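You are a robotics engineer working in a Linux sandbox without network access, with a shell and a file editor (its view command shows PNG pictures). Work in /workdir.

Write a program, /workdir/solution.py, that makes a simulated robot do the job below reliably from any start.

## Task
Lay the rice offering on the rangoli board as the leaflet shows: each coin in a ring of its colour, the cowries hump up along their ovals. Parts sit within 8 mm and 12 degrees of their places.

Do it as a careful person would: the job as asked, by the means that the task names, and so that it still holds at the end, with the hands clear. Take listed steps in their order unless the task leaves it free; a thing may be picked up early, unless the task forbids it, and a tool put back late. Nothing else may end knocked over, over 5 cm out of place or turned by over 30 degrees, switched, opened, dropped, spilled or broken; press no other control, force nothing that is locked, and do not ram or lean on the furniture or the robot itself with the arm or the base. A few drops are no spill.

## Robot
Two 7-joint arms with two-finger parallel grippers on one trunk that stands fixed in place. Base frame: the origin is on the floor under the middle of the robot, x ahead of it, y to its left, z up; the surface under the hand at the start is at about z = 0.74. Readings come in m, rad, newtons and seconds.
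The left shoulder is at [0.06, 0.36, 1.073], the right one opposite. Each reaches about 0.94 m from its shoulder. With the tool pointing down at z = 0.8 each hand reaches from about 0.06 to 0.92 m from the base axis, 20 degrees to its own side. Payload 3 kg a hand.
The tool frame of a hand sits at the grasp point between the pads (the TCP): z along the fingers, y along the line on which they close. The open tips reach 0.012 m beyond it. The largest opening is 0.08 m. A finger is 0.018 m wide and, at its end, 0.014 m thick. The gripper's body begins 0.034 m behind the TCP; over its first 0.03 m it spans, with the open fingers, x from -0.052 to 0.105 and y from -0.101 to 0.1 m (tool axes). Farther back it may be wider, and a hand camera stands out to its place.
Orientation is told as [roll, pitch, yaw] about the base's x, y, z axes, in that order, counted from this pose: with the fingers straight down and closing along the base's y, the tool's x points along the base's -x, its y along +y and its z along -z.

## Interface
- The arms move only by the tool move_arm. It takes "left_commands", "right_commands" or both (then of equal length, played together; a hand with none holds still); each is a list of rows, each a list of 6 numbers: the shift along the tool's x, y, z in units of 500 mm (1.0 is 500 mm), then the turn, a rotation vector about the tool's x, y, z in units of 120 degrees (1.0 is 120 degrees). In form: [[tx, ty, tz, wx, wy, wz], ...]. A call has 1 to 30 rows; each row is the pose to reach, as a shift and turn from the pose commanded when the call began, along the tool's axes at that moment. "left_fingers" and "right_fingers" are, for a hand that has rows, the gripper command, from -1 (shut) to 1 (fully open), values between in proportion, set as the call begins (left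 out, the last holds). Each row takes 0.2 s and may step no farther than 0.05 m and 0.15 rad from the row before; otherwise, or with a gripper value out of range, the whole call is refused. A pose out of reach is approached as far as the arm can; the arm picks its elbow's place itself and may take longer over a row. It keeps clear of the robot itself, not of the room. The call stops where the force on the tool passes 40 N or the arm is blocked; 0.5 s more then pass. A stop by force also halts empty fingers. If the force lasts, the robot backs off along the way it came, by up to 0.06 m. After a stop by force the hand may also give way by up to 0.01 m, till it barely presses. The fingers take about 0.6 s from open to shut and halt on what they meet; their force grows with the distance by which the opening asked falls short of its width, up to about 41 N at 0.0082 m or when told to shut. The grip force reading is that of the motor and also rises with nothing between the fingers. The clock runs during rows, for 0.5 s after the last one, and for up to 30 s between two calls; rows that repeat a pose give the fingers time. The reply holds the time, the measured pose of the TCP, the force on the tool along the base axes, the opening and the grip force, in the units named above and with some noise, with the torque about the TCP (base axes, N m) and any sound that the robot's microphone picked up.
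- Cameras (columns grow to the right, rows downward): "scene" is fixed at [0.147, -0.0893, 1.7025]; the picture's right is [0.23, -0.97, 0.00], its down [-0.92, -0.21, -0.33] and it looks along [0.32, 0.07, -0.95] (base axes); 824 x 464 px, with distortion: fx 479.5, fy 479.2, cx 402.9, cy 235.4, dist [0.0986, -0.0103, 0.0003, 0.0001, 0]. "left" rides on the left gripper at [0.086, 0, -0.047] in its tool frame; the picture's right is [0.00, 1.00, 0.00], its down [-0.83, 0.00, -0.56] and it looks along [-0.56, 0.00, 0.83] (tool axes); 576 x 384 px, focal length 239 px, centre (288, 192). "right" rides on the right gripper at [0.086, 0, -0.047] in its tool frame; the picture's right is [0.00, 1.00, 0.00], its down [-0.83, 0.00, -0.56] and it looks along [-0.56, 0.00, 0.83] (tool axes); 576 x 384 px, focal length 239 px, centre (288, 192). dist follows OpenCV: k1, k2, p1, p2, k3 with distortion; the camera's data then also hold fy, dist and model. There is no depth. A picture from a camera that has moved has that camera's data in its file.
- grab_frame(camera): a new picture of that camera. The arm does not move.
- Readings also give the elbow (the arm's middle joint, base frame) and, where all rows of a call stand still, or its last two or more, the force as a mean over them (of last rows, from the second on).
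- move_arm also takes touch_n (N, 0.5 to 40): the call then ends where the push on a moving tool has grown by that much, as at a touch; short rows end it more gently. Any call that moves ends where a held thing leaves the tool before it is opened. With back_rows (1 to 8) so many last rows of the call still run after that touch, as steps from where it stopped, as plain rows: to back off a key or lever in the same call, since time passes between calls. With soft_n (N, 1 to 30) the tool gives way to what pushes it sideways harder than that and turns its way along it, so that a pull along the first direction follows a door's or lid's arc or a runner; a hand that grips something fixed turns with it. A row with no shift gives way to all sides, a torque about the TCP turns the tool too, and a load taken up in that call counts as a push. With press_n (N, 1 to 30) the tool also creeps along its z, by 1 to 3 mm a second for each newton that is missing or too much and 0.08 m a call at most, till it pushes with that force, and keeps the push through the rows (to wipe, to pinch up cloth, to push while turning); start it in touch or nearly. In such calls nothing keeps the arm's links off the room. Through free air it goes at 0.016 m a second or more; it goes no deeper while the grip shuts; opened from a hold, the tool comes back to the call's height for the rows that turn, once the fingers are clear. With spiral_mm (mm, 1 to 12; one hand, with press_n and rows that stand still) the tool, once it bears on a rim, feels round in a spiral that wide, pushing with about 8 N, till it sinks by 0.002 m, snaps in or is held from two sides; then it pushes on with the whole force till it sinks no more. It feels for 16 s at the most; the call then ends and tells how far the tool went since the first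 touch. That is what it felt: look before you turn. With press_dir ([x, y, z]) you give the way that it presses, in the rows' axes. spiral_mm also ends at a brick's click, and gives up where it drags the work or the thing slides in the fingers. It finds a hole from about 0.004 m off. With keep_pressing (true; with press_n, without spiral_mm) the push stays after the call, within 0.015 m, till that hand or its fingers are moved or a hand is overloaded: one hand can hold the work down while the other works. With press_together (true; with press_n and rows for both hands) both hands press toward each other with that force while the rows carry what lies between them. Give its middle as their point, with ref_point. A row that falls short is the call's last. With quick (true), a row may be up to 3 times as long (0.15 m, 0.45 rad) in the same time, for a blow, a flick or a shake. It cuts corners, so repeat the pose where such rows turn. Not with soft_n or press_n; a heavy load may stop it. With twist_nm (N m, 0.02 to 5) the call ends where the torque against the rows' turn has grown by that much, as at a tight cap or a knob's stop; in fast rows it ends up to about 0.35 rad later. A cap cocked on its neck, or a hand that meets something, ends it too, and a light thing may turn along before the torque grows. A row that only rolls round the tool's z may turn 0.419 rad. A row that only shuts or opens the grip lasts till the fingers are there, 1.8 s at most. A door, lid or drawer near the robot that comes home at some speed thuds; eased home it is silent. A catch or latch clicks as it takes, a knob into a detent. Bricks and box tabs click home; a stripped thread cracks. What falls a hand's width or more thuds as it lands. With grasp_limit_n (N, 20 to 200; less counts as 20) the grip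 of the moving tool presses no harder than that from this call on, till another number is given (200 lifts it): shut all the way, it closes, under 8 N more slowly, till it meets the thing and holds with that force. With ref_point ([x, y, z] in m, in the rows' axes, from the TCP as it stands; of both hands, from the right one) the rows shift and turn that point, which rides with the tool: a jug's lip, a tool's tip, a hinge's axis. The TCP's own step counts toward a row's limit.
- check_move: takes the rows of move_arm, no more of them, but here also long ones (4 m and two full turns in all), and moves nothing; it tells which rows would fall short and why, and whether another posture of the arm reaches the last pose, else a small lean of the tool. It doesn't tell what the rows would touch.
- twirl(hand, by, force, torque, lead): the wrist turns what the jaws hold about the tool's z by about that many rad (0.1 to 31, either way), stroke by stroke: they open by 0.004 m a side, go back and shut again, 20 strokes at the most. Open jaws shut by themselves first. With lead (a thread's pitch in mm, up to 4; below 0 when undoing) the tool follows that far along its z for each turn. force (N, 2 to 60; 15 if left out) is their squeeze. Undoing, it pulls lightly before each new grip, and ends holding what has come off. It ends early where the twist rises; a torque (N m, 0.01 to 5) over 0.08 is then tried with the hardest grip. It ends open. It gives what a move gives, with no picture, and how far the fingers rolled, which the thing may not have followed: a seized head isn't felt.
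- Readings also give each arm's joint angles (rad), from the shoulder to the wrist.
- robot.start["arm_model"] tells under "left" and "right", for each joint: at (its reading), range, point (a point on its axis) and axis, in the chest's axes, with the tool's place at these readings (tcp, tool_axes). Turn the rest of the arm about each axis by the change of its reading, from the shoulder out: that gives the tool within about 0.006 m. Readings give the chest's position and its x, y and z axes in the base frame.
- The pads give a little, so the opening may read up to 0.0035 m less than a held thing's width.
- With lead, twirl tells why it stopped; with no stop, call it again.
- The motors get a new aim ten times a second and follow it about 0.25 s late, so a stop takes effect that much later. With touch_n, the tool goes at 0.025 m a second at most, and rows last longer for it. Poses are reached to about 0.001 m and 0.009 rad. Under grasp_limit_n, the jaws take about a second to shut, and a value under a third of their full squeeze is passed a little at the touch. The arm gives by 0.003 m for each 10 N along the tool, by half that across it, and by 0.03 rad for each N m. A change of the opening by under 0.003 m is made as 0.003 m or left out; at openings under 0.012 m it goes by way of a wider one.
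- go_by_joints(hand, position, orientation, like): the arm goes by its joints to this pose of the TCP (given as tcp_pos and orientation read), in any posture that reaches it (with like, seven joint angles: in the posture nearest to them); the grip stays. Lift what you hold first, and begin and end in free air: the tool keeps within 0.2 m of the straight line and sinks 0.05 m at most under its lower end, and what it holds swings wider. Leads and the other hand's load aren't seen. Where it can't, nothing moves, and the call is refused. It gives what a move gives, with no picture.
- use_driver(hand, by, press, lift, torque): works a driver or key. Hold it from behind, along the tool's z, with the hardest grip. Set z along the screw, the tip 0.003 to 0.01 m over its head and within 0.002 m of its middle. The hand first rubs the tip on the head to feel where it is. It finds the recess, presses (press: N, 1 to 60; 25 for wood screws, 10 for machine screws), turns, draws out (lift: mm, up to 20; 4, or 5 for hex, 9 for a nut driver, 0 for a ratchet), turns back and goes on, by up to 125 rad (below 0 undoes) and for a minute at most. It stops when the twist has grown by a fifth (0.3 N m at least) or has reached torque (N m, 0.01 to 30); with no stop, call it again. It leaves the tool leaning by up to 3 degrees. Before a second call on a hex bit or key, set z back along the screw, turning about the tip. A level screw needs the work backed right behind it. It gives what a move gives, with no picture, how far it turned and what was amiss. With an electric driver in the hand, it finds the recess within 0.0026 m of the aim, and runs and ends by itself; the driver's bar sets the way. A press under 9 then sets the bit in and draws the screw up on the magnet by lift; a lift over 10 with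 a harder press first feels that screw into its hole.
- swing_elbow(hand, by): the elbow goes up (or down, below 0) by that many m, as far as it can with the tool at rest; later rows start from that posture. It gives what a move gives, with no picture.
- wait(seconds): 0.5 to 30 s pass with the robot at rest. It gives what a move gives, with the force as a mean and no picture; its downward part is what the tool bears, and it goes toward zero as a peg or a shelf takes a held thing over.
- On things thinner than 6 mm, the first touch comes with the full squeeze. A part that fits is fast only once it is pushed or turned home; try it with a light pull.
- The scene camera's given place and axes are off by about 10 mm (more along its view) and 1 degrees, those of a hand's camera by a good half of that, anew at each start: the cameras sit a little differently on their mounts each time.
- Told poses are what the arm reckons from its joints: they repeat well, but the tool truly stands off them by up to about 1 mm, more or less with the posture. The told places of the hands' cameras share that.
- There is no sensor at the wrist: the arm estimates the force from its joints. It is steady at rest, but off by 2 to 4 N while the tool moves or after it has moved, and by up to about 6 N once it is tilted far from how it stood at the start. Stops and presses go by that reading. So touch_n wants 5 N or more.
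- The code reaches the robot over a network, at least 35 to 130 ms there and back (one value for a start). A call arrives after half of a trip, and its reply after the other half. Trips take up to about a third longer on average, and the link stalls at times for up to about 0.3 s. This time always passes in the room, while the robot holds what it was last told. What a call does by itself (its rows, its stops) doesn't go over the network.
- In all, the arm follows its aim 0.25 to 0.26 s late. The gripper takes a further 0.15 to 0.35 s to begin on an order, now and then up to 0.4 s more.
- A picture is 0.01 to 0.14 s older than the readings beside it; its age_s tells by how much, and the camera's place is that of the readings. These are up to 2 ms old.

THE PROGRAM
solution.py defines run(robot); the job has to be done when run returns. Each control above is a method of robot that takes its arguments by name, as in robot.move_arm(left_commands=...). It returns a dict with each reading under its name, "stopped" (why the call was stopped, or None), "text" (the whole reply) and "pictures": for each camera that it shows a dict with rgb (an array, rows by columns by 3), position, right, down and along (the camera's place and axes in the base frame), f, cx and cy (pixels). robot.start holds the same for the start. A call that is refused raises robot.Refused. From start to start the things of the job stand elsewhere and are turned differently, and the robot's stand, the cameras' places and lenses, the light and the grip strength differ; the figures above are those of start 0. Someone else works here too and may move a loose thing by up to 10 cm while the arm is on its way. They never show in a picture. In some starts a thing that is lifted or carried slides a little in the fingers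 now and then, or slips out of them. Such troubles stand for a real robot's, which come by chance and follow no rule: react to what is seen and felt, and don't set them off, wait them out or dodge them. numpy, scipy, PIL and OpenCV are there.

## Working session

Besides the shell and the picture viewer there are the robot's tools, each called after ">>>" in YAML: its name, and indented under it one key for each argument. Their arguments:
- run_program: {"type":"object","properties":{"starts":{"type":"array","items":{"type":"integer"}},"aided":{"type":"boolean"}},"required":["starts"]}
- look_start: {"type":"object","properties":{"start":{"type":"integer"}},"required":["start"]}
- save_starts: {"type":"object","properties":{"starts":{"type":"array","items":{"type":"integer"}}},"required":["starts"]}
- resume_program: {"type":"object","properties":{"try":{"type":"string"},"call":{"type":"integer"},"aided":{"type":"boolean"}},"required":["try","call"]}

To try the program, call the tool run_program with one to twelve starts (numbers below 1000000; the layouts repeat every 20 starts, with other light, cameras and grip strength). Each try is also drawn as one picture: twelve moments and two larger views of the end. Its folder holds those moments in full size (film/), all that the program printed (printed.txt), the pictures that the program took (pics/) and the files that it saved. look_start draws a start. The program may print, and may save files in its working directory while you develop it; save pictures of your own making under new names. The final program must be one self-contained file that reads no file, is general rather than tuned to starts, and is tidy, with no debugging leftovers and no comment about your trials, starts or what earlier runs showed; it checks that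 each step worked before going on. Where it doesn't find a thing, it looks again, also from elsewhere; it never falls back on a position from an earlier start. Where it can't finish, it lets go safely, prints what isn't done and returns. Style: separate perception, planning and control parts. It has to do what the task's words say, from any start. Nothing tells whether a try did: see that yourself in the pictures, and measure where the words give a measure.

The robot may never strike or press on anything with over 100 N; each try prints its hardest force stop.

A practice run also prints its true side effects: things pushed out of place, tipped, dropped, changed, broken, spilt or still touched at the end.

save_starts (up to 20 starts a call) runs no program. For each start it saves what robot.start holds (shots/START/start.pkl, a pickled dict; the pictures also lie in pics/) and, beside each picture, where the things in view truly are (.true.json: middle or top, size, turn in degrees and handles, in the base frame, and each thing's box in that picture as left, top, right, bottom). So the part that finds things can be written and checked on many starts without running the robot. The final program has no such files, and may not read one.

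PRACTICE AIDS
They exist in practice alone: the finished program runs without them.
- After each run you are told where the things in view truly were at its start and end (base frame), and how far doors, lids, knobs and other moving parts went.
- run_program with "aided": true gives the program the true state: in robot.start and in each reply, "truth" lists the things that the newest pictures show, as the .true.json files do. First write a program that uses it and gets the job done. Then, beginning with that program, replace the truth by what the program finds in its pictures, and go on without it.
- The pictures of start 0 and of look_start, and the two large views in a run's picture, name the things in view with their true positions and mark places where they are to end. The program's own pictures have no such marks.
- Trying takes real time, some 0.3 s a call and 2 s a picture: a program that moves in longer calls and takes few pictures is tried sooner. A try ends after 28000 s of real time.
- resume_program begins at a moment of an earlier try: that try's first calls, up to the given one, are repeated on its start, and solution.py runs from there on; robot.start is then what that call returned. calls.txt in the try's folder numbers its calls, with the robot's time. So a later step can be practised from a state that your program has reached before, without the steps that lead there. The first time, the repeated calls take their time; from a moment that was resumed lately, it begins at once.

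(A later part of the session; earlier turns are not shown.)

```bash
cd /workdir && ls && wc -l core.py && sed -n 1,420p core.py
```

```text
__pycache__
bl.py
cal.pkl
col_tail.py
collect_tail.py
core.py
dev_tail.py
drop_tail.py
ds.py
dv.py
e1.py
e2.py
e3.py
e4.py
ed.py
ev.py
geo.py
gp.py
lg.py
lib0.py
lib1.py
mk.sh
o1.txt
o2.txt
p1.py
p2.py
p3.py
pics
res.pkl
res8.pkl
runs
shots
solution.py
start0
t.py
t1.py
t10.py
t11.py
t12.py
t13.py
t14.py
t2.py
t3.py
t4.py
t5.py
t6.py
t7.py
t8.py
t9.py
v
white.pkl
1354 core.py
"""Lay the rice offering on the rangoli board.

Perception finds the board, the trays and the parts in the pictures of the hand cameras. Planning
chooses grasps and heights that keep the hands off everything else. Control drives the arms.
The class Offering works through the leaflet's steps with them and checks every step.

Lengths are in m and angles in rad, in the base frame. A thing's pose is (x, y, z, yaw) with z at its
underside (the board's: at its top). A hand's pose is (x, y, z, yaw, pitch, roll) at its fingertips.
"""
import heapq
import itertools
from collections import Counter
from dataclasses import dataclass, field, replace

import cv2
import numpy as np
from scipy.optimize import least_squares
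from scipy.spatial.transform import Rotation

MM = 1e-3
DEG = np.pi / 180

# ======================================================================================= the job

TABLE_ABOUT = 0.74
BOARD_HALF, BOARD_THICK = 125 * MM, 20 * MM
RING_AT, OVAL_AT = 93.6 * MM, 99.6 * MM
TRAY_FLOOR, TRAY_WALL = 5 * MM, 6 * MM
LEAFLET_BEHIND, LEAFLET_LEAN = 148 * MM, 30 * DEG   # least room from the board's middle to its foot; its lean


@dataclass(frozen=True)
class Size:
    """A box with rounded upright edges: half length, half width, corner radius, height."""
    length: float
    width: float
    radius: float
    height: float


SIZES = {kind: Size(*np.multiply(size, MM)) for kind, size in {
    "gold coin": (16, 16, 16, 3), "silver coin": (16, 16, 16, 3), "cowrie": (16, 11.5, 11, 17),
    "stool": (45, 28, 0, 30), "leaf": (60, 30, 30, 2), "cup": (20, 20, 20, 29), "blossom": (13, 13, 13, 16),
    "shell tray": (84, 124, 11, 14), "flower tray": (93.3, 123.3, 11, 17), "leaflet": (97, 210, 0, 265)}.items()}
COINS = ("gold coin", "silver coin")
TRAYS = ("shell tray", "flower tray")
# The turn after which a part lies as before; 0 for round parts.
SYMMETRY = {"cowrie": np.pi, "stool": np.pi, "leaf": 2 * np.pi}
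# Thin parts are offered on rests in the trays: the rest's size and its shift along the part.
RESTS = {"gold coin": (Size(11 * MM, 11 * MM, 11 * MM, 9 * MM), 0.0),
         "silver coin": (Size(11 * MM, 11 * MM, 11 * MM, 9 * MM), 0.0),
         "leaf": (Size(31 * MM, 14 * MM, 0.0, 12 * MM), -11 * MM)}


@dataclass(frozen=True)
class Place:
    """Where a part belongs, in the board's frame: x toward the silver rings, y to the left of that."""
    name: str
    kind: str
    x: float
    y: float
    z: float = 0.0
    yaw: float = 0.0


ON_STOOL = SIZES["stool"].height
ON_LEAF = ON_STOOL + SIZES["leaf"].height
LEAFLET_STEPS = (
    Place("far gold coin", "gold coin", -RING_AT, RING_AT),
    Place("near gold coin", "gold coin", -RING_AT, -RING_AT),
    Place("far silver coin", "silver coin", RING_AT, RING_AT),
    Place("near silver coin", "silver coin", RING_AT, -RING_AT),
    Place("far cowrie", "cowrie", 0, OVAL_AT),
    Place("cowrie on the silver side", "cowrie", OVAL_AT, 0, yaw=np.pi / 2),
    Place("cowrie on the gold side", "cowrie", -OVAL_AT, 0, yaw=np.pi / 2),
    Place("near cowrie", "cowrie", 0, -OVAL_AT),
    Place("stool", "stool", 0, 0),
    Place("leaf", "leaf", 5 * MM, 0, ON_STOOL),
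    Place("cup", "cup", 0, 0, ON_LEAF),
    Place("blossom at the leaf's tip", "blossom", 38 * MM, 0, ON_LEAF),
    Place("blossom at the leaf's base", "blossom", -38 * MM, 0, ON_LEAF),
)
AIMED_FIT = (3.5 * MM, 6 * DEG)      # a part that lies farther off is set right
ALLOWED_FIT = (6 * MM, 9.5 * DEG)    # the task's limits, less the error of measuring


# ====================================================================================== geometry

def turn2(angle):
    c, s = np.cos(angle), np.sin(angle)
    return np.array([[c, -s], [s, c]])


def heading(angle):
    return np.array([np.cos(angle), np.sin(angle)])


def wrap(angle, period=2 * np.pi):
    return (angle + period / 2) % period - period / 2


def apart(a, b):
    """Horizontal distance between two poses or points."""
    return np.hypot(a[0] - b[0], a[1] - b[1])


def oval(a, b, count):
    t = np.arange(count) * 2 * np.pi / count
    return np.c_[a * np.cos(t), b * np.sin(t)]


def box(a, b):
    return np.array([[a, b], [-a, b], [-a, -b], [a, -b]])


def rounded_box(size):
    corners = box(size.length - size.radius, size.width - size.radius)
    return np.vstack([oval(size.radius, size.radius, 16) + corner for corner in corners])


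def normals(loop):
    d = np.roll(loop, -1, 0) - np.roll(loop, 1, 0)
    return np.c_[d[:, 1], -d[:, 0]] / np.linalg.norm(d, axis=1, keepdims=True)


def resample(polygon, count):
    closed = np.vstack([polygon, polygon[:1]])
    way = np.r_[0, np.cumsum(np.linalg.norm(np.diff(closed, axis=0), axis=1))]
    t = (np.arange(count) + 0.5) * way[-1] / count
    return np.c_[np.interp(t, way, closed[:, 0]), np.interp(t, way, closed[:, 1])]


def posed(points, pose):
    """Points (n by 2 or 3) of a thing's own frame in the base frame."""
    z = points[:, 2] if points.shape[1] == 3 else np.zeros(len(points))
    return np.c_[points[:, :2] @ turn2(pose[3]).T + pose[:2], z + pose[2]]


def at_height(pose, z):
    return np.r_[pose[:2], z, pose[3:]]


def moved_along(pose, old, new):
    """A pose after the level shift and turn that takes the pose old to new."""
    turn = new[3] - old[3]
    return np.r_[new[:2] + turn2(turn) @ (pose[:2] - old[:2]), pose[2], pose[3] + turn, pose[4:]]


def misfit(kind, pose, goal):
    """By what distance and angle a part's pose differs from its goal."""
    angle = abs(wrap(pose[3] - goal[3], SYMMETRY[kind])) if kind in SYMMETRY else 0.0
    return np.array([np.linalg.norm(pose[:3] - goal[:3]), angle])


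FINGERTIP = 12 * MM                           # beyond the TCP
CAMERA_PLACE = np.array([0.086, 0, -0.047])   # in the tool frame
CAMERA_AXES = np.array([[0, 1, 0], [-0.8275, 0, -0.5614], [-0.5614, 0, 0.8275]])
# Sections of a finger: height over its tip, half width, thickness.
FINGER = np.array([[0, 9, 14], [20, 13, 24], [48, 15, 42]]) * MM


def hand_pose(xy, z, yaw=0.0, pitch=0.0):
    return np.array([xy[0], xy[1], z, yaw, pitch, 0.0])


def tool_axes(pose):
    return Rotation.from_euler("xyz", pose[:2:-1]).as_matrix() @ np.diag([-1.0, 1.0, -1.0])


def camera_at(xy, z, yaw=0.0, pitch=0.0):
    """The hand pose that brings the hand's camera to a point."""
    pose = hand_pose(xy, z, yaw, pitch)
    pose[:3] += tool_axes(pose) @ ([0, 0, FINGERTIP] - CAMERA_PLACE)
    return pose


def way_between(start, end, step, turn):
    """Hand poses on the straight way to end, with a soft start and stop."""
    change = end - start
    count = int(1.25 * max(np.linalg.norm(change[:3]) / step, np.abs(change[3:]).sum() / turn)) + 1
    t = np.arange(1, count + 1) / count
    return start + np.outer(t - np.sin(2 * np.pi * t) / (8 * np.pi), change)


# ==================================================================================== perception

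class View:
    """A hand camera's picture, with the camera's place corrected by its calibrated mount."""

    def __init__(self, picture, gap, mount):
        self.told_position = np.array(picture["position"], float)
        self.told_axes = np.array([picture[name] for name in ("right", "down", "along")], float)
        self.lens = np.array([[picture["f"], 0, picture["cx"]], [0, picture["f"], picture["cy"]], [0, 0, 1.0]])
        self.rgb = cv2.GaussianBlur(np.asarray(picture["rgb"], np.float32), (0, 0), 0.7)
        self.set_mount(mount)
        self.clear = self.finger_mask(gap, 3 * MM)
        self.colour = self.on_board = self.paint = None

    def set_mount(self, mount):
        self.position = self.told_position + mount[:3] @ self.told_axes
        self.axes = Rotation.from_rotvec(mount[3:]).as_matrix() @ self.told_axes

    def project(self, points):
        p = (points - self.position) @ (self.lens @ self.axes).T
        return p[..., :2] / np.maximum(p[..., 2:], MM)

    def on_plane(self, pixels, z):
        rays = np.c_[pixels, np.ones(len(pixels))] @ np.linalg.inv(self.lens @ self.axes).T
        return self.position + rays * ((z - self.position[2]) / rays[:, 2])[:, None]

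    def sample(self, image, points):
        """An image's values where the points (rows by columns by 3) show."""
        pixels = self.project(points).astype(np.float32)
        return cv2.remap(image, pixels[..., 0], pixels[..., 1], cv2.INTER_LINEAR)

    def draw(self, mask, points, value):
        if ((points - self.position) @ self.axes[2]).min() > 10 * MM:
            cv2.fillConvexPoly(mask, cv2.convexHull(np.round(self.project(points) * 16).astype(np.int32)), value, shift=4)

    def finger_mask(self, gap, margin):
        """One where the fingers do not cover the picture."""
        mask = np.ones(self.rgb.shape[:2], np.float32)
        tool = self.told_axes.T @ CAMERA_AXES
        for side in (-1, 1):
            corners = np.array([[x * (half + margin), side * (gap / 2 + y), FINGERTIP - (rise or -margin)]
                                for rise, half, thick in FINGER for x in (-1, 1) for y in (-margin, thick + margin)])
            self.draw(mask, self.told_position + (corners - CAMERA_PLACE) @ tool.T, 0.0)
        return mask

    def prepare(self, white, board):
        """Add colours relative to the board's white paint, and masks of the board and of its rings."""
        log = np.log((self.rgb + 6) / (np.float32(white) + 6))
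        self.colour = np.dstack([log[..., 0] - log[..., 1], log[..., 1] - log[..., 2], log.mean(2)])
        self.on_board, self.paint = np.zeros((2,) + self.rgb.shape[:2], np.float32)
        tile = BOARD_HALF / 5
        for middle in itertools.product(np.arange(-4, 5, 2) * tile, repeat=2):
            self.draw(self.on_board, posed(box(tile, tile) + middle, board), 1.0)
        for ring in RINGS:
            inner, outer = (posed(ring + side * normals(ring), board) for side in (-3 * MM, 3 * MM))
            for i in range(len(ring)):
                self.draw(self.paint, np.array([inner[i - 1], outer[i - 1], outer[i], inner[i]]), 1.0)
        return self


def grid(centre, half, step, z):
    ticks = np.arange(-round(half / step), round(half / step) + 1) * step
    x, y = np.meshgrid(ticks + centre[0], ticks + centre[1])
    return np.dstack([x, y, np.full_like(x, z)])


# ---- the board: its painted border, rings and ovals are the landmarks

QUARTERS = [turn2(quarter * np.pi / 2).T for quarter in range(4)]
RINGS = [(oval(19.4 * MM, 19.4 * MM, 20) + RING_AT) @ quarter for quarter in QUARTERS]
OVALS = [(oval(20 * MM, 15.7 * MM, 20) + [0, OVAL_AT]) @ quarter for quarter in QUARTERS]
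LINES = [resample(box(120.2 * MM, 120.2 * MM), 96)] + RINGS + OVALS
WHITE_SPOTS = np.array([[x, side * y] for x in (-18, -9, 0, 9, 18) for y in (34, 38, 42) for side in (-1, 1)]) * MM


def spot_board(view, centre, half, heights, yaws):
    """Score and rough pose of the board near centre, from its magenta field and pale lines."""
    step, middle = 2.5 * MM, 76
    red, green, blue = np.moveaxis(np.log(view.rgb + 6), 2, 0)
    magenta = np.clip(np.minimum(blue - green + 0.05, red - green - 0.5) * 5, -1, 1) * view.clear
    grounds = [grid(centre, half + middle * step, step, z) for z in heights]
    images = [view.sample(magenta, ground) for ground in grounds]
    best = (-np.inf, None)
    for yaw in yaws:
        outer, inner, *lines = (np.round((loop @ turn2(yaw).T / step + middle) * 16).astype(np.int32)
                                for loop in [box(134 * MM, 134 * MM), box(BOARD_HALF, BOARD_HALF)] + LINES)
        template = np.zeros((2 * middle + 1,) * 2, np.float32)
        cv2.fillConvexPoly(template, outer, -1.0, shift=4)
        cv2.fillConvexPoly(template, inner, 0.35, shift=4)
        cv2.polylines(template, lines, True, -1.0, shift=4)
        template /= np.abs(template).sum()
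        for ground, image in zip(grounds, images):
            _, score, _, (column, row) = cv2.minMaxLoc(cv2.matchTemplate(image, template, cv2.TM_CCORR))
            if score > best[0]:
                best = (score, np.r_[ground[row + middle, column + middle], yaw])
    return best


@dataclass
class Trace:
    """Points of the board's lines, their normals, the pixels where they show, and how many were in view."""
    points: np.ndarray
    across: np.ndarray
    pixels: np.ndarray
    in_view: int

    def errors(self, view, board):
        """How far, in mm, the lines show from where this pose of the board puts them."""
        seen = (view.on_plane(self.pixels, board[2])[:, :2] - board[:2]) @ turn2(board[3])
        return ((seen - self.points) * self.across).sum(1) / MM


def trace_lines(view, board, reach):
    points, across = np.vstack(LINES), np.vstack([normals(loop) for loop in LINES])
    offsets = np.arange(-reach, reach + 0.1 * MM, 0.25 * MM)

    def probes(shift):
        flat = points[:, None] + across[:, None] * (offsets + shift)[:, None]
        return posed(flat.reshape(-1, 2), board).reshape(len(points), -1, 3)

    green = np.log(view.rgb[..., 1] + 20)
    before, on, after = (view.sample(green, probes(shift)) for shift in (-3.2 * MM, 0, 3.2 * MM))
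    ridge = on - np.maximum(before, after)
    peak = ridge.argmax(1)
    visible = view.sample(view.clear, probes(0)).min(1) > 0.99
    good = visible & (ridge.max(1) > 0.12) & (peak > 0) & (peak < len(offsets) - 1)
    return Trace(points[good], across[good], view.project(probes(0)[good, peak[good]]), visible.sum())


def fit_board(view, board, z_spread=0.01 * MM):
    """The board's exact pose in one view, and the share of its lines in view that agree with it."""
    spread = np.array([10 * MM, 10 * MM, z_spread, 5 * DEG])
    for reach in (5 * MM, 3 * MM, 2 * MM):
        trace = trace_lines(view, board, reach)
        board = board + least_squares(lambda change: np.r_[trace.errors(view, board + change), change / spread],
                                      np.zeros(4), loss="cauchy", f_scale=0.7, x_scale=spread).x
    return board, np.sum(np.abs(trace.errors(view, board)) < 1) / max(trace.in_view, 1)


def calibrate(views, boards, z):
    """The camera's mount (shift, turn) and the board's pose that explain several views together."""
    traces = [trace_lines(view, board, 2.5 * MM) for view, board in zip(views, boards)]
    spread = np.r_[[5 * MM] * 3, [0.6 * DEG] * 3]

    def errors(x):
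        for view in views:
            view.set_mount(x[:6])
        board = np.insert(x[6:], 2, z)
        return np.concatenate([trace.errors(view, board) for view, trace in zip(views, traces)] + [x[:6] / spread])

    x = np.r_[np.zeros(6), np.mean(boards, 0)[[0, 1, 3]]]
    for _ in range(2):
        x = least_squares(errors, x, loss="soft_l1", f_scale=0.5, x_scale=np.r_[spread, 5 * MM, 5 * MM, DEG]).x
        errors(x)
        traces = [trace_lines(view, np.insert(x[6:], 2, z), 2 * MM) for view in views]
    return x[:6], np.insert(x[6:], 2, z)


def calibrate_on_board(views, guess):
    """Mount, board pose and the least share of lines that agree, from views of the board and a last one from aside."""
    heights, yaws = guess[2] + np.arange(-24, 25, 6) * MM, guess[3] + np.arange(-6, 7, 2) * DEG
    boards = [fit_board(view, spot_board(view, guess, 45 * MM, heights, yaws)[1], 10 * MM)[0] for view in views[:-1]]
    mount, board = calibrate(views[:-1], boards, guess[2])
    views[-1].set_mount(mount)
    rough = spot_board(views[-1], board, 12 * MM, board[2:3], board[3] + np.arange(-2, 3) * DEG)[1]
    mount, board = calibrate(views, [board] * len(boards) + [fit_board(views[-1], rough)[0]], board[2])
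    return mount, board, min(fit_board(view, board)[1] for view in views)


def paint_colour(views, board, spots):
    return np.median([np.median(view.sample(view.rgb, posed(spots, board)[None])[0], 0) for view in views], 0)


def orient_board(views, board):
    """The board's pose turned by quarters so that the gold rings lie toward its -x."""
    colours = [paint_colour(views, board, ring) + 6 for ring in RINGS]
    yellow = np.array([np.log(green / blue) for _, green, blue in colours])
    quarter = np.argmax(np.roll(yellow, -1) + np.roll(yellow, -2))
    return np.r_[board[:3], board[3] + quarter * np.pi / 2]


# ---- the parts and trays: matched by colour and outline

def solid(*sections):
    """Points of a body given as horizontal sections (height, outline), in mm."""
    return np.vstack([np.c_[outline, np.full(len(outline), z)] for z, outline in sections]) * MM


def mirrored(half):
    """Points of a body that is symmetric in y, from those of one half, in mm."""
    return np.vstack([half, np.multiply(half, [1, -1, 1])]) * MM


@dataclass(frozen=True)
class Look:
    """How a thing shows: the points of its visible body, the height at which it is matched, its
    colours, those of what lies round it, and the least score at which it counts as seen."""
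    shape: np.ndarray
    level: float
    colours: tuple
    rivals: tuple
    least: float


# Middle and spread of (log red/green, log green/blue, log brightness) against the board's white paint.
PALETTE = {
    "gold": ((0.20, 1.04, -0.7), (0.07, 0.16, 0.6)),
    "glare": ((0.05, 0.60, 0.15), (0.08, 0.25, 0.12)),
    "brass": ((0.23, 0.68, -0.9), (0.06, 0.08, 0.6)),
    "shell": ((0.14, 0.54, -0.4), (0.06, 0.08, 0.5)),
    "tray": ((0.215, 0.41, -0.6), (0.04, 0.06, 0.6)),
    "table": ((0.33, 0.25, -0.9), (0.08, 0.10, 0.6)),
    "magenta": ((0.90, -0.35, -1.1), (0.25, 0.20, 0.6)),
    "leaf": ((-0.55, 0.80, -1.2), (0.20, 0.30, 0.6)),
    "petal": ((0.01, 0.06, -1.1), (0.06, 0.08, 0.35)),
    "silver": ((0.00, 0.01, -0.25), (0.06, 0.07, 0.35)),
    "rice": ((0.03, 0.11, -0.2), (0.06, 0.07, 0.35)),
    "paper": ((0.03, 0.08, -0.3), (0.07, 0.08, 0.5)),
}
GROUNDS = ("tray", "table", "magenta", "leaf")
COIN_SHAPE = solid((0.5, oval(16, 16, 32)), (3, oval(16, 16, 32)))
COWRIE_SHAPE = mirrored([(16, 1, 4), (12.4, 6, 2.5), (8, 9.5, 5.5), (-5.6, 11.8, 4), (-10, 10.3, 5.5), (-13, 7, 2.5),
                         (-15.8, 2.5, 5), (15, 1.6, 1.4), (6, 9, 1), (-8, 10, 1), (-14.3, 3, 1), (-6.6, 9, 9.6),
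                         (-12, 0.4, 11), (-3, 3, 16.5), (3, 3, 15), (14.6, 0, 8)])
LEAF_SHAPE = mirrored([(60, 0.6, -3), (47, 8.3, 1), (35, 15, 2), (20, 21.7, 2), (3.5, 26.5, 2), (-19.5, 29.3, 2),
                       (-32.5, 30, 2), (-42, 29, 2), (-50.7, 24, 2), (-56, 17.6, 2), (-57, 10.5, 2)])
CUP_SHAPE = solid((21.5, oval(18.6, 18.6, 32)), (26, oval(10, 10, 12)))
BLOSSOM_SHAPE = solid((1.5, oval(9, 9, 16)), (6, oval(12.5, 12.5, 24)), (12, oval(10, 10, 16)), (15, oval(4, 4, 8)))
LOOKS = {
    "gold coin": Look(COIN_SHAPE, 2 * MM, ("gold", "glare"), GROUNDS + ("brass", "shell", "silver"), 0.6),
    "silver coin": Look(COIN_SHAPE, 2 * MM, ("silver", "petal"), GROUNDS + ("shell",), 0.6),
    "cowrie": Look(COWRIE_SHAPE, 6 * MM, ("shell",), GROUNDS + ("gold", "rice", "petal"), 0.55),
    "stool": Look(solid((30, box(44.3, 27.6))), 30 * MM, ("brass", "glare"), GROUNDS + ("rice", "petal"), 0.7),
    "leaf": Look(LEAF_SHAPE, 2 * MM, ("leaf",), GROUNDS[:3] + ("brass", "gold", "rice", "petal", "shell"), 0.7),
    "cup": Look(CUP_SHAPE, 21.5 * MM, ("rice",), GROUNDS + ("petal", "brass", "shell"), 0.7),
    "blossom": Look(BLOSSOM_SHAPE, 8 * MM, ("petal",), GROUNDS + ("rice", "silver", "brass"), 0.45),
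```

```bash
cd /workdir && sed -n 420,900p core.py
```

```text
    "blossom": Look(BLOSSOM_SHAPE, 8 * MM, ("petal",), GROUNDS + ("rice", "silver", "brass"), 0.45),
    "shell tray": Look(solid((14, rounded_box(SIZES["shell tray"]) / MM)), 14 * MM,
                       ("tray", "shell", "gold", "silver"), ("table", "magenta"), 0.8),
    "flower tray": Look(solid((17, rounded_box(SIZES["flower tray"]) / MM)), 17 * MM,
                        ("tray", "shell", "brass", "leaf"), ("table", "magenta"), 0.8),
    "leaflet": Look(solid((0, box(0, 210)), (26, box(0, 210) + [15, 0])), 0.0, ("paper",), GROUNDS, 0.4),
}


@dataclass(eq=False)
class Thing:
    """Something that was seen. sag: how far below its pose's height it may reach, if it leans on something."""
    kind: str
    pose: np.ndarray
    score: float = 0.0
    sag: float = 0.0

    @property
    def seen(self):
        return self.score >= LOOKS[self.kind].least


def likeness(colour, kind, on_board):
    """From 0 to 1, how much each colour is the thing's own rather than that of its surroundings."""
    def distance(names):
        return np.min([np.linalg.norm((colour - np.float32(PALETTE[name][0])) / np.float32(PALETTE[name][1]), axis=-1)
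                       for name in names], 0)

    look = LOOKS[kind]
    own, other = distance(look.colours), distance(look.rivals)
    if kind == "cowrie":   # its shaded side has the colour of the trays, which is no rival on the board
        own = np.where(on_board, np.minimum(own, distance(["tray"])), own)
        other = np.where(on_board, distance(set(look.rivals) - {"tray", "table"}), other)
    return np.clip(0.5 + (np.minimum(other, 4.0) - own) / 2.4, 0, 1).astype(np.float32)


def edge_field(colour, step):
    """Direction of the colour edges as a double-angle vector, about one long on a clear edge."""
    smooth = cv2.GaussianBlur(colour * np.float32([2, 2, 1]), (0, 0), max(0.6, 0.6 * MM / step))
    gx, gy = (cv2.Sobel(smooth, -1, *order, scale=MM / step / 8) for order in ((1, 0), (0, 1)))
    xx, yy, xy = (gx * gx).sum(2), (gy * gy).sum(2), (gx * gy).sum(2)
    energy = xx + yy
    norm = 0.5 * energy + cv2.GaussianBlur(energy, (0, 0), max(1.5, 2 * MM / step)) + (0.035 * min(1, MM / step)) ** 2
    return np.dstack([(xx - yy) / norm, 2 * xy / norm])


def cast(view, points, z):
    """Where points fall on the plane at height z, along the camera's rays."""
    scale = (z - view.position[2]) / (points[..., 2:] - view.position[2])
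    return view.position[:2] + (points[..., :2] - view.position[:2]) * scale


def relevel(view, kind, pose, z):
    """The pose at height z in which a thing shows at the same spot of the picture."""
    level = LOOKS[kind].level
    return np.r_[cast(view, pose[:3] + [0, 0, level], z + level), z, pose[3]]


def templates(outline, size, band):
    """Weights for a thing's colour (inside against around) and for the edges along its outline."""
    inside = np.zeros((2 * size + 1,) * 2, np.uint8)
    cv2.fillConvexPoly(inside, np.round((outline + size) * 16).astype(np.int32), 255, cv2.LINE_AA, 4)
    inside = inside.astype(np.float32) / 255
    around = cv2.dilate(inside, cv2.getStructuringElement(cv2.MORPH_ELLIPSE, (2 * band + 1,) * 2)) - inside
    loop = resample(outline + size, 240)
    nx, ny = normals(loop).T
    rim = np.zeros(inside.shape + (2,), np.float32)
    np.add.at(rim, tuple(np.round(loop[:, ::-1]).astype(int).T), np.c_[nx * nx - ny * ny, 2 * nx * ny] / len(loop))
    return np.dstack([inside / inside.sum(), -around / around.sum()]), rim


def score_maps(view, kind, centre, half, step, yaws):
    """Agreement in colour and in outline for every yaw and every spot within half of centre; the spots."""
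    look = LOOKS[kind]
    z = centre[2] + look.level
    shadows = [cast(view, posed(look.shape, np.r_[centre[:3], yaw]), z) - centre[:2] for yaw in yaws]
    outlines = [cv2.convexHull(np.float32(shadow / step))[:, 0] for shadow in shadows]
    band = max(3, round(3 * MM / step))
    size = int(max(np.abs(outline).max() for outline in outlines)) + band + 2
    ground = grid(centre, (round(half / step) + size) * step, step, z)
    colour = view.sample(view.colour, ground)
    known = np.float32(cv2.erode(view.sample(view.clear, ground), np.ones((5, 5))) > 0.99)
    like = 0.3 + (likeness(colour, kind, view.sample(view.on_board, ground) > 0.5) - 0.3) * known
    paint = view.sample(view.paint, ground) * (kind in COINS)   # a ring has the colour of its coin
    like = np.dstack([np.minimum(like, 1 - 0.4 * paint), like * (1 - paint)])
    edges = edge_field(colour, step) * (known * (1 - paint))[..., None]
    maps = np.array([[cv2.matchTemplate(image, weights, cv2.TM_CCORR)
                      for image, weights in zip((like, edges), templates(outline, size, band))] for outline in outlines])
    return maps[:, 0], maps[:, 1], ground[size:-size, size:-size, :2]


def look_period(kind):
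    """The turn after which a thing looks the same; 0 for round things."""
    return {"cowrie": 2 * np.pi, "leaflet": 2 * np.pi, **dict.fromkeys(TRAYS, np.pi)}.get(kind, SYMMETRY.get(kind, 0))


def fit_thing(view, kind, guess, half):
    """The best match for a thing within half of a guessed pose, at that pose's height."""
    large = SIZES[kind].length > 30 * MM
    turn, fine_turn = (4 * DEG, 1 * DEG) if large else (9 * DEG, 1.5 * DEG)
    sweep = 16 * DEG if large else np.pi
    pose = guess
    for half, step, sweep, turn in ((half, (1.5 if large else 1) * MM, sweep, turn), (2.5 * MM, 0.5 * MM, turn, fine_turn)):
        turns = round(sweep / turn) if look_period(kind) else 0
        yaws = pose[3] + turn * np.arange(-turns, turns + 1)
        fill, rim, spots = score_maps(view, kind, pose, half, step, yaws)
        total = 0.5 * fill + rim
        best = np.unravel_index(total.argmax(), total.shape)
        pose = np.r_[spots[best[1:]], pose[2], yaws[best[0]]]
    weight = np.maximum(total - total[best] + 0.05, 0)
    weight /= weight.sum()
    pose = np.r_[np.tensordot(weight.sum(0), spots), pose[2], weight.sum((1, 2)) @ yaws]
    return Thing(kind, pose, fill[best] + 0.5 * rim[best])


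def candidates(view, kind, centre, half, count):
    """Rough poses of the spots within half of centre that look most like a thing."""
    length = SIZES[kind].length
    step, turn = (2 * MM, 30 * DEG) if length < 30 * MM else (3 * MM, 8 * DEG)
    yaws = np.arange(0, look_period(kind) or turn, turn)
    fill, rim, spots = score_maps(view, kind, centre, half, step, yaws)
    total = fill + 0.5 * rim
    best, best_yaw = total.max(0), yaws[total.argmax(0)]
    for _ in range(count):
        i = np.unravel_index(best.argmax(), best.shape)
        if best[i] < 0.3:
            return
        yield np.r_[spots[i], centre[2], best_yaw[i]]
        best[np.linalg.norm(spots - spots[i], axis=2) < max(15 * MM, 0.7 * length)] = 0


def triangulate(views, things):
    """The height at which two views of a part agree, and by how much they then still differ."""
    z = things[0].pose[2]
    low, high = (np.subtract(*(relevel(view, thing.kind, thing.pose, level)[:2] for view, thing in zip(views, things)))
                 for level in (z, z + MM))
    slope = high - low
    rise = -(low @ slope) / (slope @ slope)
    return z + rise * MM, np.linalg.norm(low + rise * slope)


# ---- what is known of the table

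@dataclass
class Block:
    """An upright body; with a wall, only its rim."""
    pose: np.ndarray
    size: Size
    wall: float = 0.0

    @property
    def top(self):
        return self.pose[2] + self.size.height

    def distance(self, xy):
        """Horizontal distance of points from the body, below 0 inside."""
        size = self.size
        q = np.abs((xy - self.pose[:2]) @ turn2(self.pose[3])) - [size.length, size.width] + size.radius
        d = np.linalg.norm(np.maximum(q, 0), axis=-1) + np.minimum(q.max(-1), 0) - size.radius
        return np.maximum(d, -d - self.wall) if self.wall else d


def block_of(thing):
    return Block(thing.pose, SIZES[thing.kind])


def rivals(a, b):
    """Whether two matches are of one and the same thing."""
    if max(SIZES[a.kind].length, SIZES[b.kind].length) > 30 * MM:
        return a.kind == b.kind
    return apart(a.pose, b.pose) < 17 * MM


@dataclass
class Scene:
    board: np.ndarray
    leaflet: np.ndarray                           # the middle of a line that its foot stays behind
    trays: list = field(default_factory=list)
    rests: list = field(default_factory=list)
    loose: list = field(default_factory=list)     # parts that are still to be laid
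    laid: dict = field(default_factory=dict)      # Place: part
    doubts: list = field(default_factory=list)    # parts that a close look did not bear out

    @property
    def table(self):
        return self.board[2] - BOARD_THICK

    def goal(self, place):
        return np.r_[posed(np.array([[place.x, place.y, place.z]]), self.board)[0], self.board[3] + place.yaw]

    def parts(self):
        return self.loose + list(self.laid.values())

    def floors(self):
        """The broad bodies on which a part may lie."""
        blocks = [Block(at_height(self.board, self.table), Size(BOARD_HALF, BOARD_HALF, 0, BOARD_THICK))]
        return blocks + [Block(tray.pose, replace(SIZES[tray.kind], height=TRAY_FLOOR)) for tray in self.trays]

    def supports(self, with_rests=True):
        stack = [block_of(part) for part in self.laid.values() if part.kind in ("stool", "leaf")]
        return self.floors() + stack + (self.rests if with_rests else [])

    def obstacles(self, without=None):
        rims = [Block(tray.pose, SIZES[tray.kind], TRAY_WALL) for tray in self.trays]
        return self.floors() + self.rests + rims + [block_of(part) for part in self.parts() if part is not without]

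    def leaflet_height(self, xy, margin=0.0):
        """How high over the table the leaning leaflet may stand at these points."""
        behind = xy - self.leaflet
        return np.maximum(behind[..., 0] + margin, 0) / np.tan(LEAFLET_LEAN) * (np.abs(behind[..., 1]) < 0.27 + margin)

    def levels(self, xy, with_rests=True):
        """Heights of all that may carry a part at this spot."""
        floor = max([self.table] + [block.top for block in self.floors() if block.distance(xy) < 0])
        return [floor] + [block.top for block in self.supports(with_rests) if block.distance(xy) < 0 and block.top > floor]

    def seat(self, pose, trust_rests):
        """A measured part's height, taken from its support if it lies flat on one, and its sag if it does not."""
        levels = np.array(self.levels(pose[:2], trust_rests))
        nearest = levels[np.abs(levels - pose[2]).argmin()]
        if abs(nearest - pose[2]) < 4.5 * MM or pose[2] < levels.min():
            return nearest, 0.0
        return pose[2], min(pose[2] - levels[levels < pose[2]].max(), 15 * MM)

    def is_covered(self, part):
        return any(other is not part and block_of(other).distance(part.pose[:2]) < 5 * MM
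                   and (other in self.loose or block_of(other).top > block_of(part).top) for other in self.parts())

    def settle(self, view, kind, pose):
        """A pose from one view, moved along the camera's ray to the first support that it meets."""
        for z in sorted({block.top for block in self.supports()}, reverse=True):
            moved = relevel(view, kind, pose, z)
            if z in self.levels(moved[:2]):
                return moved
        return relevel(view, kind, pose, self.table)

    def survey(self, view):
        """Bring the trays and the loose parts below the camera up to date."""
        centre, half = np.r_[view.position[:2] + [50 * MM, 0], self.table + 15 * MM], 200 * MM
        new_tray = self.find_tray(view, centre)
        found = self.find_parts(view, centre, half)
        if new_tray:
            self.add_rests(view, new_tray, found)
            found = self.find_parts(view, centre, half)

        def in_sight(part):
            rim = posed(oval(20 * MM, 20 * MM, 8), part.pose)[None]
            return np.abs(part.pose[:2] - centre[:2]).max() < half - 20 * MM and view.sample(view.clear, rim).min() > 0.99

        for part, tray in itertools.product(found, self.trays):
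            if part.kind not in SYMMETRY and block_of(tray).distance(part.pose[:2]) < 0:
                part.pose[3] = tray.pose[3]   # a round part is taken to lie square with its tray
        self.loose = found + [part for part in self.loose
                              if not in_sight(part) and not any(rivals(part, other) for other in found)]

    def find_leaflet(self, view):
        fit = fit_thing(view, "leaflet", np.r_[self.board[:2] + [0.2, 0], self.table, 0], 0.13)
        if fit.seen:
            slant = np.tan(fit.pose[3])
            self.leaflet[0] = fit.pose[0] - slant * (self.leaflet[1] - fit.pose[1]) - SIZES["leaflet"].width * abs(slant)

    def find_tray(self, view, centre):
        """Note the tray below the camera, and return it if it is seen for the first time."""
        fits = [fit_thing(view, kind, pose, 6 * MM) for kind in TRAYS
                for pose in candidates(view, kind, at_height(centre, self.table), 120 * MM, 1)]
        tray = max(fits, key=lambda fit: fit.score, default=None)
        if tray is None or not tray.seen:
            return None
        known = next((known for known in self.trays if apart(tray.pose, known.pose) < 150 * MM), None)
        if known is None:
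            self.trays.append(tray)
            return tray
        if apart(tray.pose, known.pose) > 10 * MM and fit_thing(view, known.kind, known.pose, 6 * MM).score < tray.score - 0.2:
            tray.pose[3] = known.pose[3] + wrap(tray.pose[3] - known.pose[3], np.pi)
            for rest in self.rests:
                if block_of(known).distance(rest.pose[:2]) < 0:
                    rest.pose = moved_along(rest.pose, known.pose, tray.pose)
            known.pose = tray.pose
        return None

    def add_rests(self, view, tray, parts):
        for part in parts:
            if part.kind in RESTS and block_of(tray).distance(part.pose[:2]) < 0:
                size, shift = RESTS[part.kind]
                pose = relevel(view, part.kind, part.pose, self.table + TRAY_FLOOR + size.height)
                pose[:3] += np.r_[shift * heading(pose[3]), -size.height]
                self.rests.append(Block(pose, size))

    def find_parts(self, view, centre, half):
        kinds = [place.kind for place in LEAFLET_STEPS]
        wanted = dict.fromkeys(place.kind for place in LEAFLET_STEPS if place not in self.laid)
        fits = [fit_thing(view, kind, self.settle(view, kind, pose), 5 * MM) for kind in wanted
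                for pose in candidates(view, kind, centre, half, 2 * kinds.count(kind) + 1)
                if not self.leaflet_height(pose[:2])]
        found = []
        for fit in sorted(fits, key=lambda fit: -fit.score):
            if fit.seen and not any(rivals(fit, other) for other in found + list(self.laid.values())):
                found.append(fit)
        return found

    def part_for(self, place):
        """Of the most credible loose parts of its kind, the one nearest to the place; or None."""
        def credit(part):
            return part.score - 0.3 * sum(doubt.kind == part.kind and apart(doubt.pose, part.pose) < 12 * MM
                                          for doubt in self.doubts)

        wanted = sum(other.kind == place.kind and other not in self.laid for other in LEAFLET_STEPS)
        parts = sorted((part for part in self.loose if part.kind == place.kind and credit(part) > 0), key=credit)
        return min(parts[-wanted:], key=lambda part: apart(part.pose, self.goal(place)), default=None)

    def move_board(self, board):
        """The board stands elsewhere: what lies on it has gone along."""
        for part in self.laid.values():
            part.pose = moved_along(part.pose, self.board, board)
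        self.board = board


# ====================================================================================== planning

@dataclass(frozen=True)
class Grip:
    """A way to hold a part. turn: the hand's yaw against the part's (None: any). depth: the fingertips'
    height over the part's underside, and slack how much higher they may stay. shift: along the part."""
    width: float
    depth: float
    slack: float
    turn: float = None
    shift: float = 0.0
    cost: float = 0.0
    soft: bool = False


COIN_GRIP = Grip(31 * MM, -1.5 * MM, 2.2 * MM)
GRIPS = {
    "gold coin": [COIN_GRIP],
    "silver coin": [COIN_GRIP],
    "cowrie": [Grip(21.3 * MM, 1.5 * MM, 3 * MM, turn=0.0), Grip(30.6 * MM, 1.5 * MM, 2 * MM, turn=np.pi / 2, cost=3)],
    "stool": [Grip(55.8 * MM, 17 * MM, 8 * MM, turn=0.0)],
    "leaf": [Grip(58.5 * MM, -3.5 * MM, 4.2 * MM, turn=0.0, shift=shift * MM, cost=cost)
             for shift, cost in ((-20, 0), (-32, 2), (-10, 4))],
    "cup": [Grip(39.2 * MM, 9 * MM, 8 * MM)],
    "blossom": [Grip(26 * MM, 1.5 * MM, 3 * MM, soft=True)],
}
SHOULDERS = {"left": (0.06, 0.36), "right": (0.06, -0.36)}
EASY_REACH, FULL_REACH, WRIST = 0.785, 0.83, 0.21   # horizontally from shoulder to wrist; wrist over fingertips
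YAW_RANGE = (-185 * DEG, 112 * DEG)
LEANS = np.array([0, -6, -12, -18]) * DEG
RELEASE = 10 * MM                                    # by how much the fingers open to let go
CLEARANCE = 18 * MM                                  # over obstacles, enough for a part that slides in the fingers
BLOCKED = 100                                        # cost of a grasp for which no room is seen


def hand_body(width, gap):
    """Points of the hand's underside about its fingertips, with the fingers anywhere from width to gap."""
    def ticks(low, high, step):
        return np.linspace(low, high, int((high - low) / step) + 2)

    points = [(x, y, -46 * MM) for x in ticks(-52 * MM, 105 * MM, 12 * MM) for y in ticks(-0.101, 0.101, 12 * MM)]
    for rise in np.array([0, 5, 10, 20, 33]) * MM:
        half, thick = (np.interp(rise + 2 * MM, FINGER[:, 0], FINGER[:, i]) for i in (1, 2))
        points += [(x, side * y, -rise) for x in ticks(-half, half, 4.5 * MM)
                   for y in ticks(width / 2, gap / 2 + thick, 4.5 * MM) for side in (-1, 1)]
    return np.array(points)


def lowest(scene, body, poses, margin, without=None):
    """The least fingertip height at which the body keeps a sideways margin from all things at these poses."""
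    cloud = np.vstack([body @ tool_axes(pose).T + [pose[0], pose[1], 0] for pose in poses])
    ground = scene.table + scene.leaflet_height(cloud[:, :2], margin)
    for block in scene.obstacles(without):
        ground = np.where(block.distance(cloud[:, :2]) < margin, np.maximum(ground, block.top), ground)
    return (ground - cloud[:, 2]).max()


def passing_height(scene, body, start, end):
    """The fingertip height at which the hand passes safely from start to end."""
    return lowest(scene, body, [start, *way_between(start, end, 15 * MM, 0.2)], 10 * MM) + CLEARANCE


def carrying_way(scene, body, start, end, part):
    """Hand poses from above start to above end that keep a load low, and clear of all that lies on the way."""
    way = np.array([start, *way_between(start, end, 18 * MM, 0.1)])
    needed = np.array([lowest(scene, body, [pose], 10 * MM, without=part) for pose in way]) + CLEARANCE
    steps = np.abs(np.subtract.outer(*2 * [np.arange(len(way))]))
    way[:, 2] = (needed - 10 * MM * np.maximum(steps - 1, 0)).max(1)
    return way


@dataclass
class Transfer:
    """One hand's way of taking a part to a goal pose. Fingertips that stay above highest would miss the part;
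    with touch_down they feel for the surface under it first."""
    side: str
    grip: Grip
    opening: float
    pick: np.ndarray
    put: np.ndarray
    goal: np.ndarray
    cost: float
    highest: float = 0.0
    touch_down: bool = False


def holding_poses(part, goal, grip):
    """Yaw of the hand at the part and at the goal, with the cost of that choice."""
    period = SYMMETRY.get(part.kind, np.pi / 4)
    least_turn = wrap(goal[3] - part.pose[3], period)
    if grip.turn is None:
        yaws = np.arange(-12, 8) * 15 * DEG
    else:
        yaws = wrap(part.pose[3] + grip.turn, np.pi) + np.array([-np.pi, 0, np.pi])
    for yaw, turn in itertools.product(yaws, least_turn + period * np.arange(-4, 5)):
        if YAW_RANGE[0] < min(yaw, yaw + turn) and max(yaw, yaw + turn) < YAW_RANGE[1]:
            easy = np.pi / 2 if grip.soft or part.kind == "leaf" else 0.0
            yield yaw, yaw + turn, abs(turn) + 0.5 * abs(yaw + turn - easy)


def outline_transfers(part, goal, cost):
    """All ways to take a part to a goal that seem within reach, before obstacles are considered."""
    for grip in GRIPS[part.kind]:
        for (pick_yaw, put_yaw, turn_cost), lean in itertools.product(holding_poses(part, goal, grip), LEANS):
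            part_yaw = part.pose[3] + put_yaw - pick_yaw
            pick = hand_pose(part.pose[:2] + grip.shift * heading(part.pose[3]), part.pose[2] - part.sag + grip.depth, pick_yaw, lean)
            put = hand_pose(goal[:2] + grip.shift * heading(part_yaw), goal[2] + grip.depth, put_yaw, lean)
            for side, shoulder in SHOULDERS.items():
                reach = max(apart(pose[:2] + WRIST * np.sin(lean) * heading(pose[3]), shoulder) for pose in (pick, put))
                effort = cost + grip.cost + turn_cost - lean / (3 * DEG) + reach + max(reach - EASY_REACH, 0) / (3 * MM)
                if reach < FULL_REACH:
                    for play, play_cost in ((14.5 * MM, 0), (8 * MM, 4)):
                        yield Transfer(side, grip, grip.width + play, pick.copy(), put.copy(),
                                       np.r_[goal[:3], part_yaw], effort + play_cost)


def fit_in(scene, part, transfer):
    """Raise the fingertips as far as what lies round the part and its goal demands, and add the cost of that."""
    grip, pick, put = transfer.grip, transfer.pick, transfer.put

    def room(pose, body, slack):
        choices = []
        for margin, cost in ((4 * MM, 0), (2 * MM, 3), (0.5 * MM, 11)):
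            rise = max(lowest(scene, body, [pose], margin, without=part) + 0.4 * MM - pose[2], 0)
            choices.append((cost + 6 * rise / slack, rise) if rise < slack else (BLOCKED + rise / MM, slack))
            if rise < 0.01 * MM:
                break
        return min(choices)

    corner = -FINGER[0, 1] * np.sin(pick[4])   # by so much a leaning finger's corner lies under its tip
    slack = grip.slack + part.sag + corner
    pick_cost, rise = room(pick, hand_body(grip.width, transfer.opening), slack)
    transfer.highest = pick[2] + slack
    transfer.touch_down = grip.depth < 0 < rise + grip.depth
    pick[2] += rise
    put[2] = max(put[2] + rise - part.sag, transfer.goal[2] + 0.4 * MM + corner)
    put_cost, rise = room(put, hand_body(grip.width, grip.width + RELEASE), 3 * MM)
    put[2] += rise
    transfer.cost += pick_cost + put_cost


def plan_transfers(scene, part, place, side, setbacks):
    """Transfers toward a place, the best first. While the board's middle is free, a part may be set down
    there for another grip or for the other hand. setbacks are hand poses at which a grasp has failed."""
    goal = scene.goal(place)
    options = list(outline_transfers(part, goal, 0))
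    if place.kind in COINS + ("cowrie",) and apart(part.pose, scene.board) > 20 * MM and not any(
            other.kind == "stool" for other in scene.laid):
        options += outline_transfers(part, np.r_[scene.board[:3], goal[3]], 30)
    beside = part.pose[1] - scene.board[1]
    if abs(beside) > BOARD_HALF:
        side = "left" if beside > 0 else "right"
    for option in options:
        option.cost += 8 * (option.side != side)
        option.cost += 12 * sum(apart(pose, option.pick) < 8 * MM and abs(wrap(pose[3] - option.pick[3], np.pi)) < 25 * DEG
                                for pose in setbacks)
    queue = [(option.cost, i, False) for i, option in enumerate(options)]
    heapq.heapify(queue)
    while queue:
        _, i, fitted = heapq.heappop(queue)
        if fitted:
            yield options[i]
        else:
            fit_in(scene, part, options[i])
```

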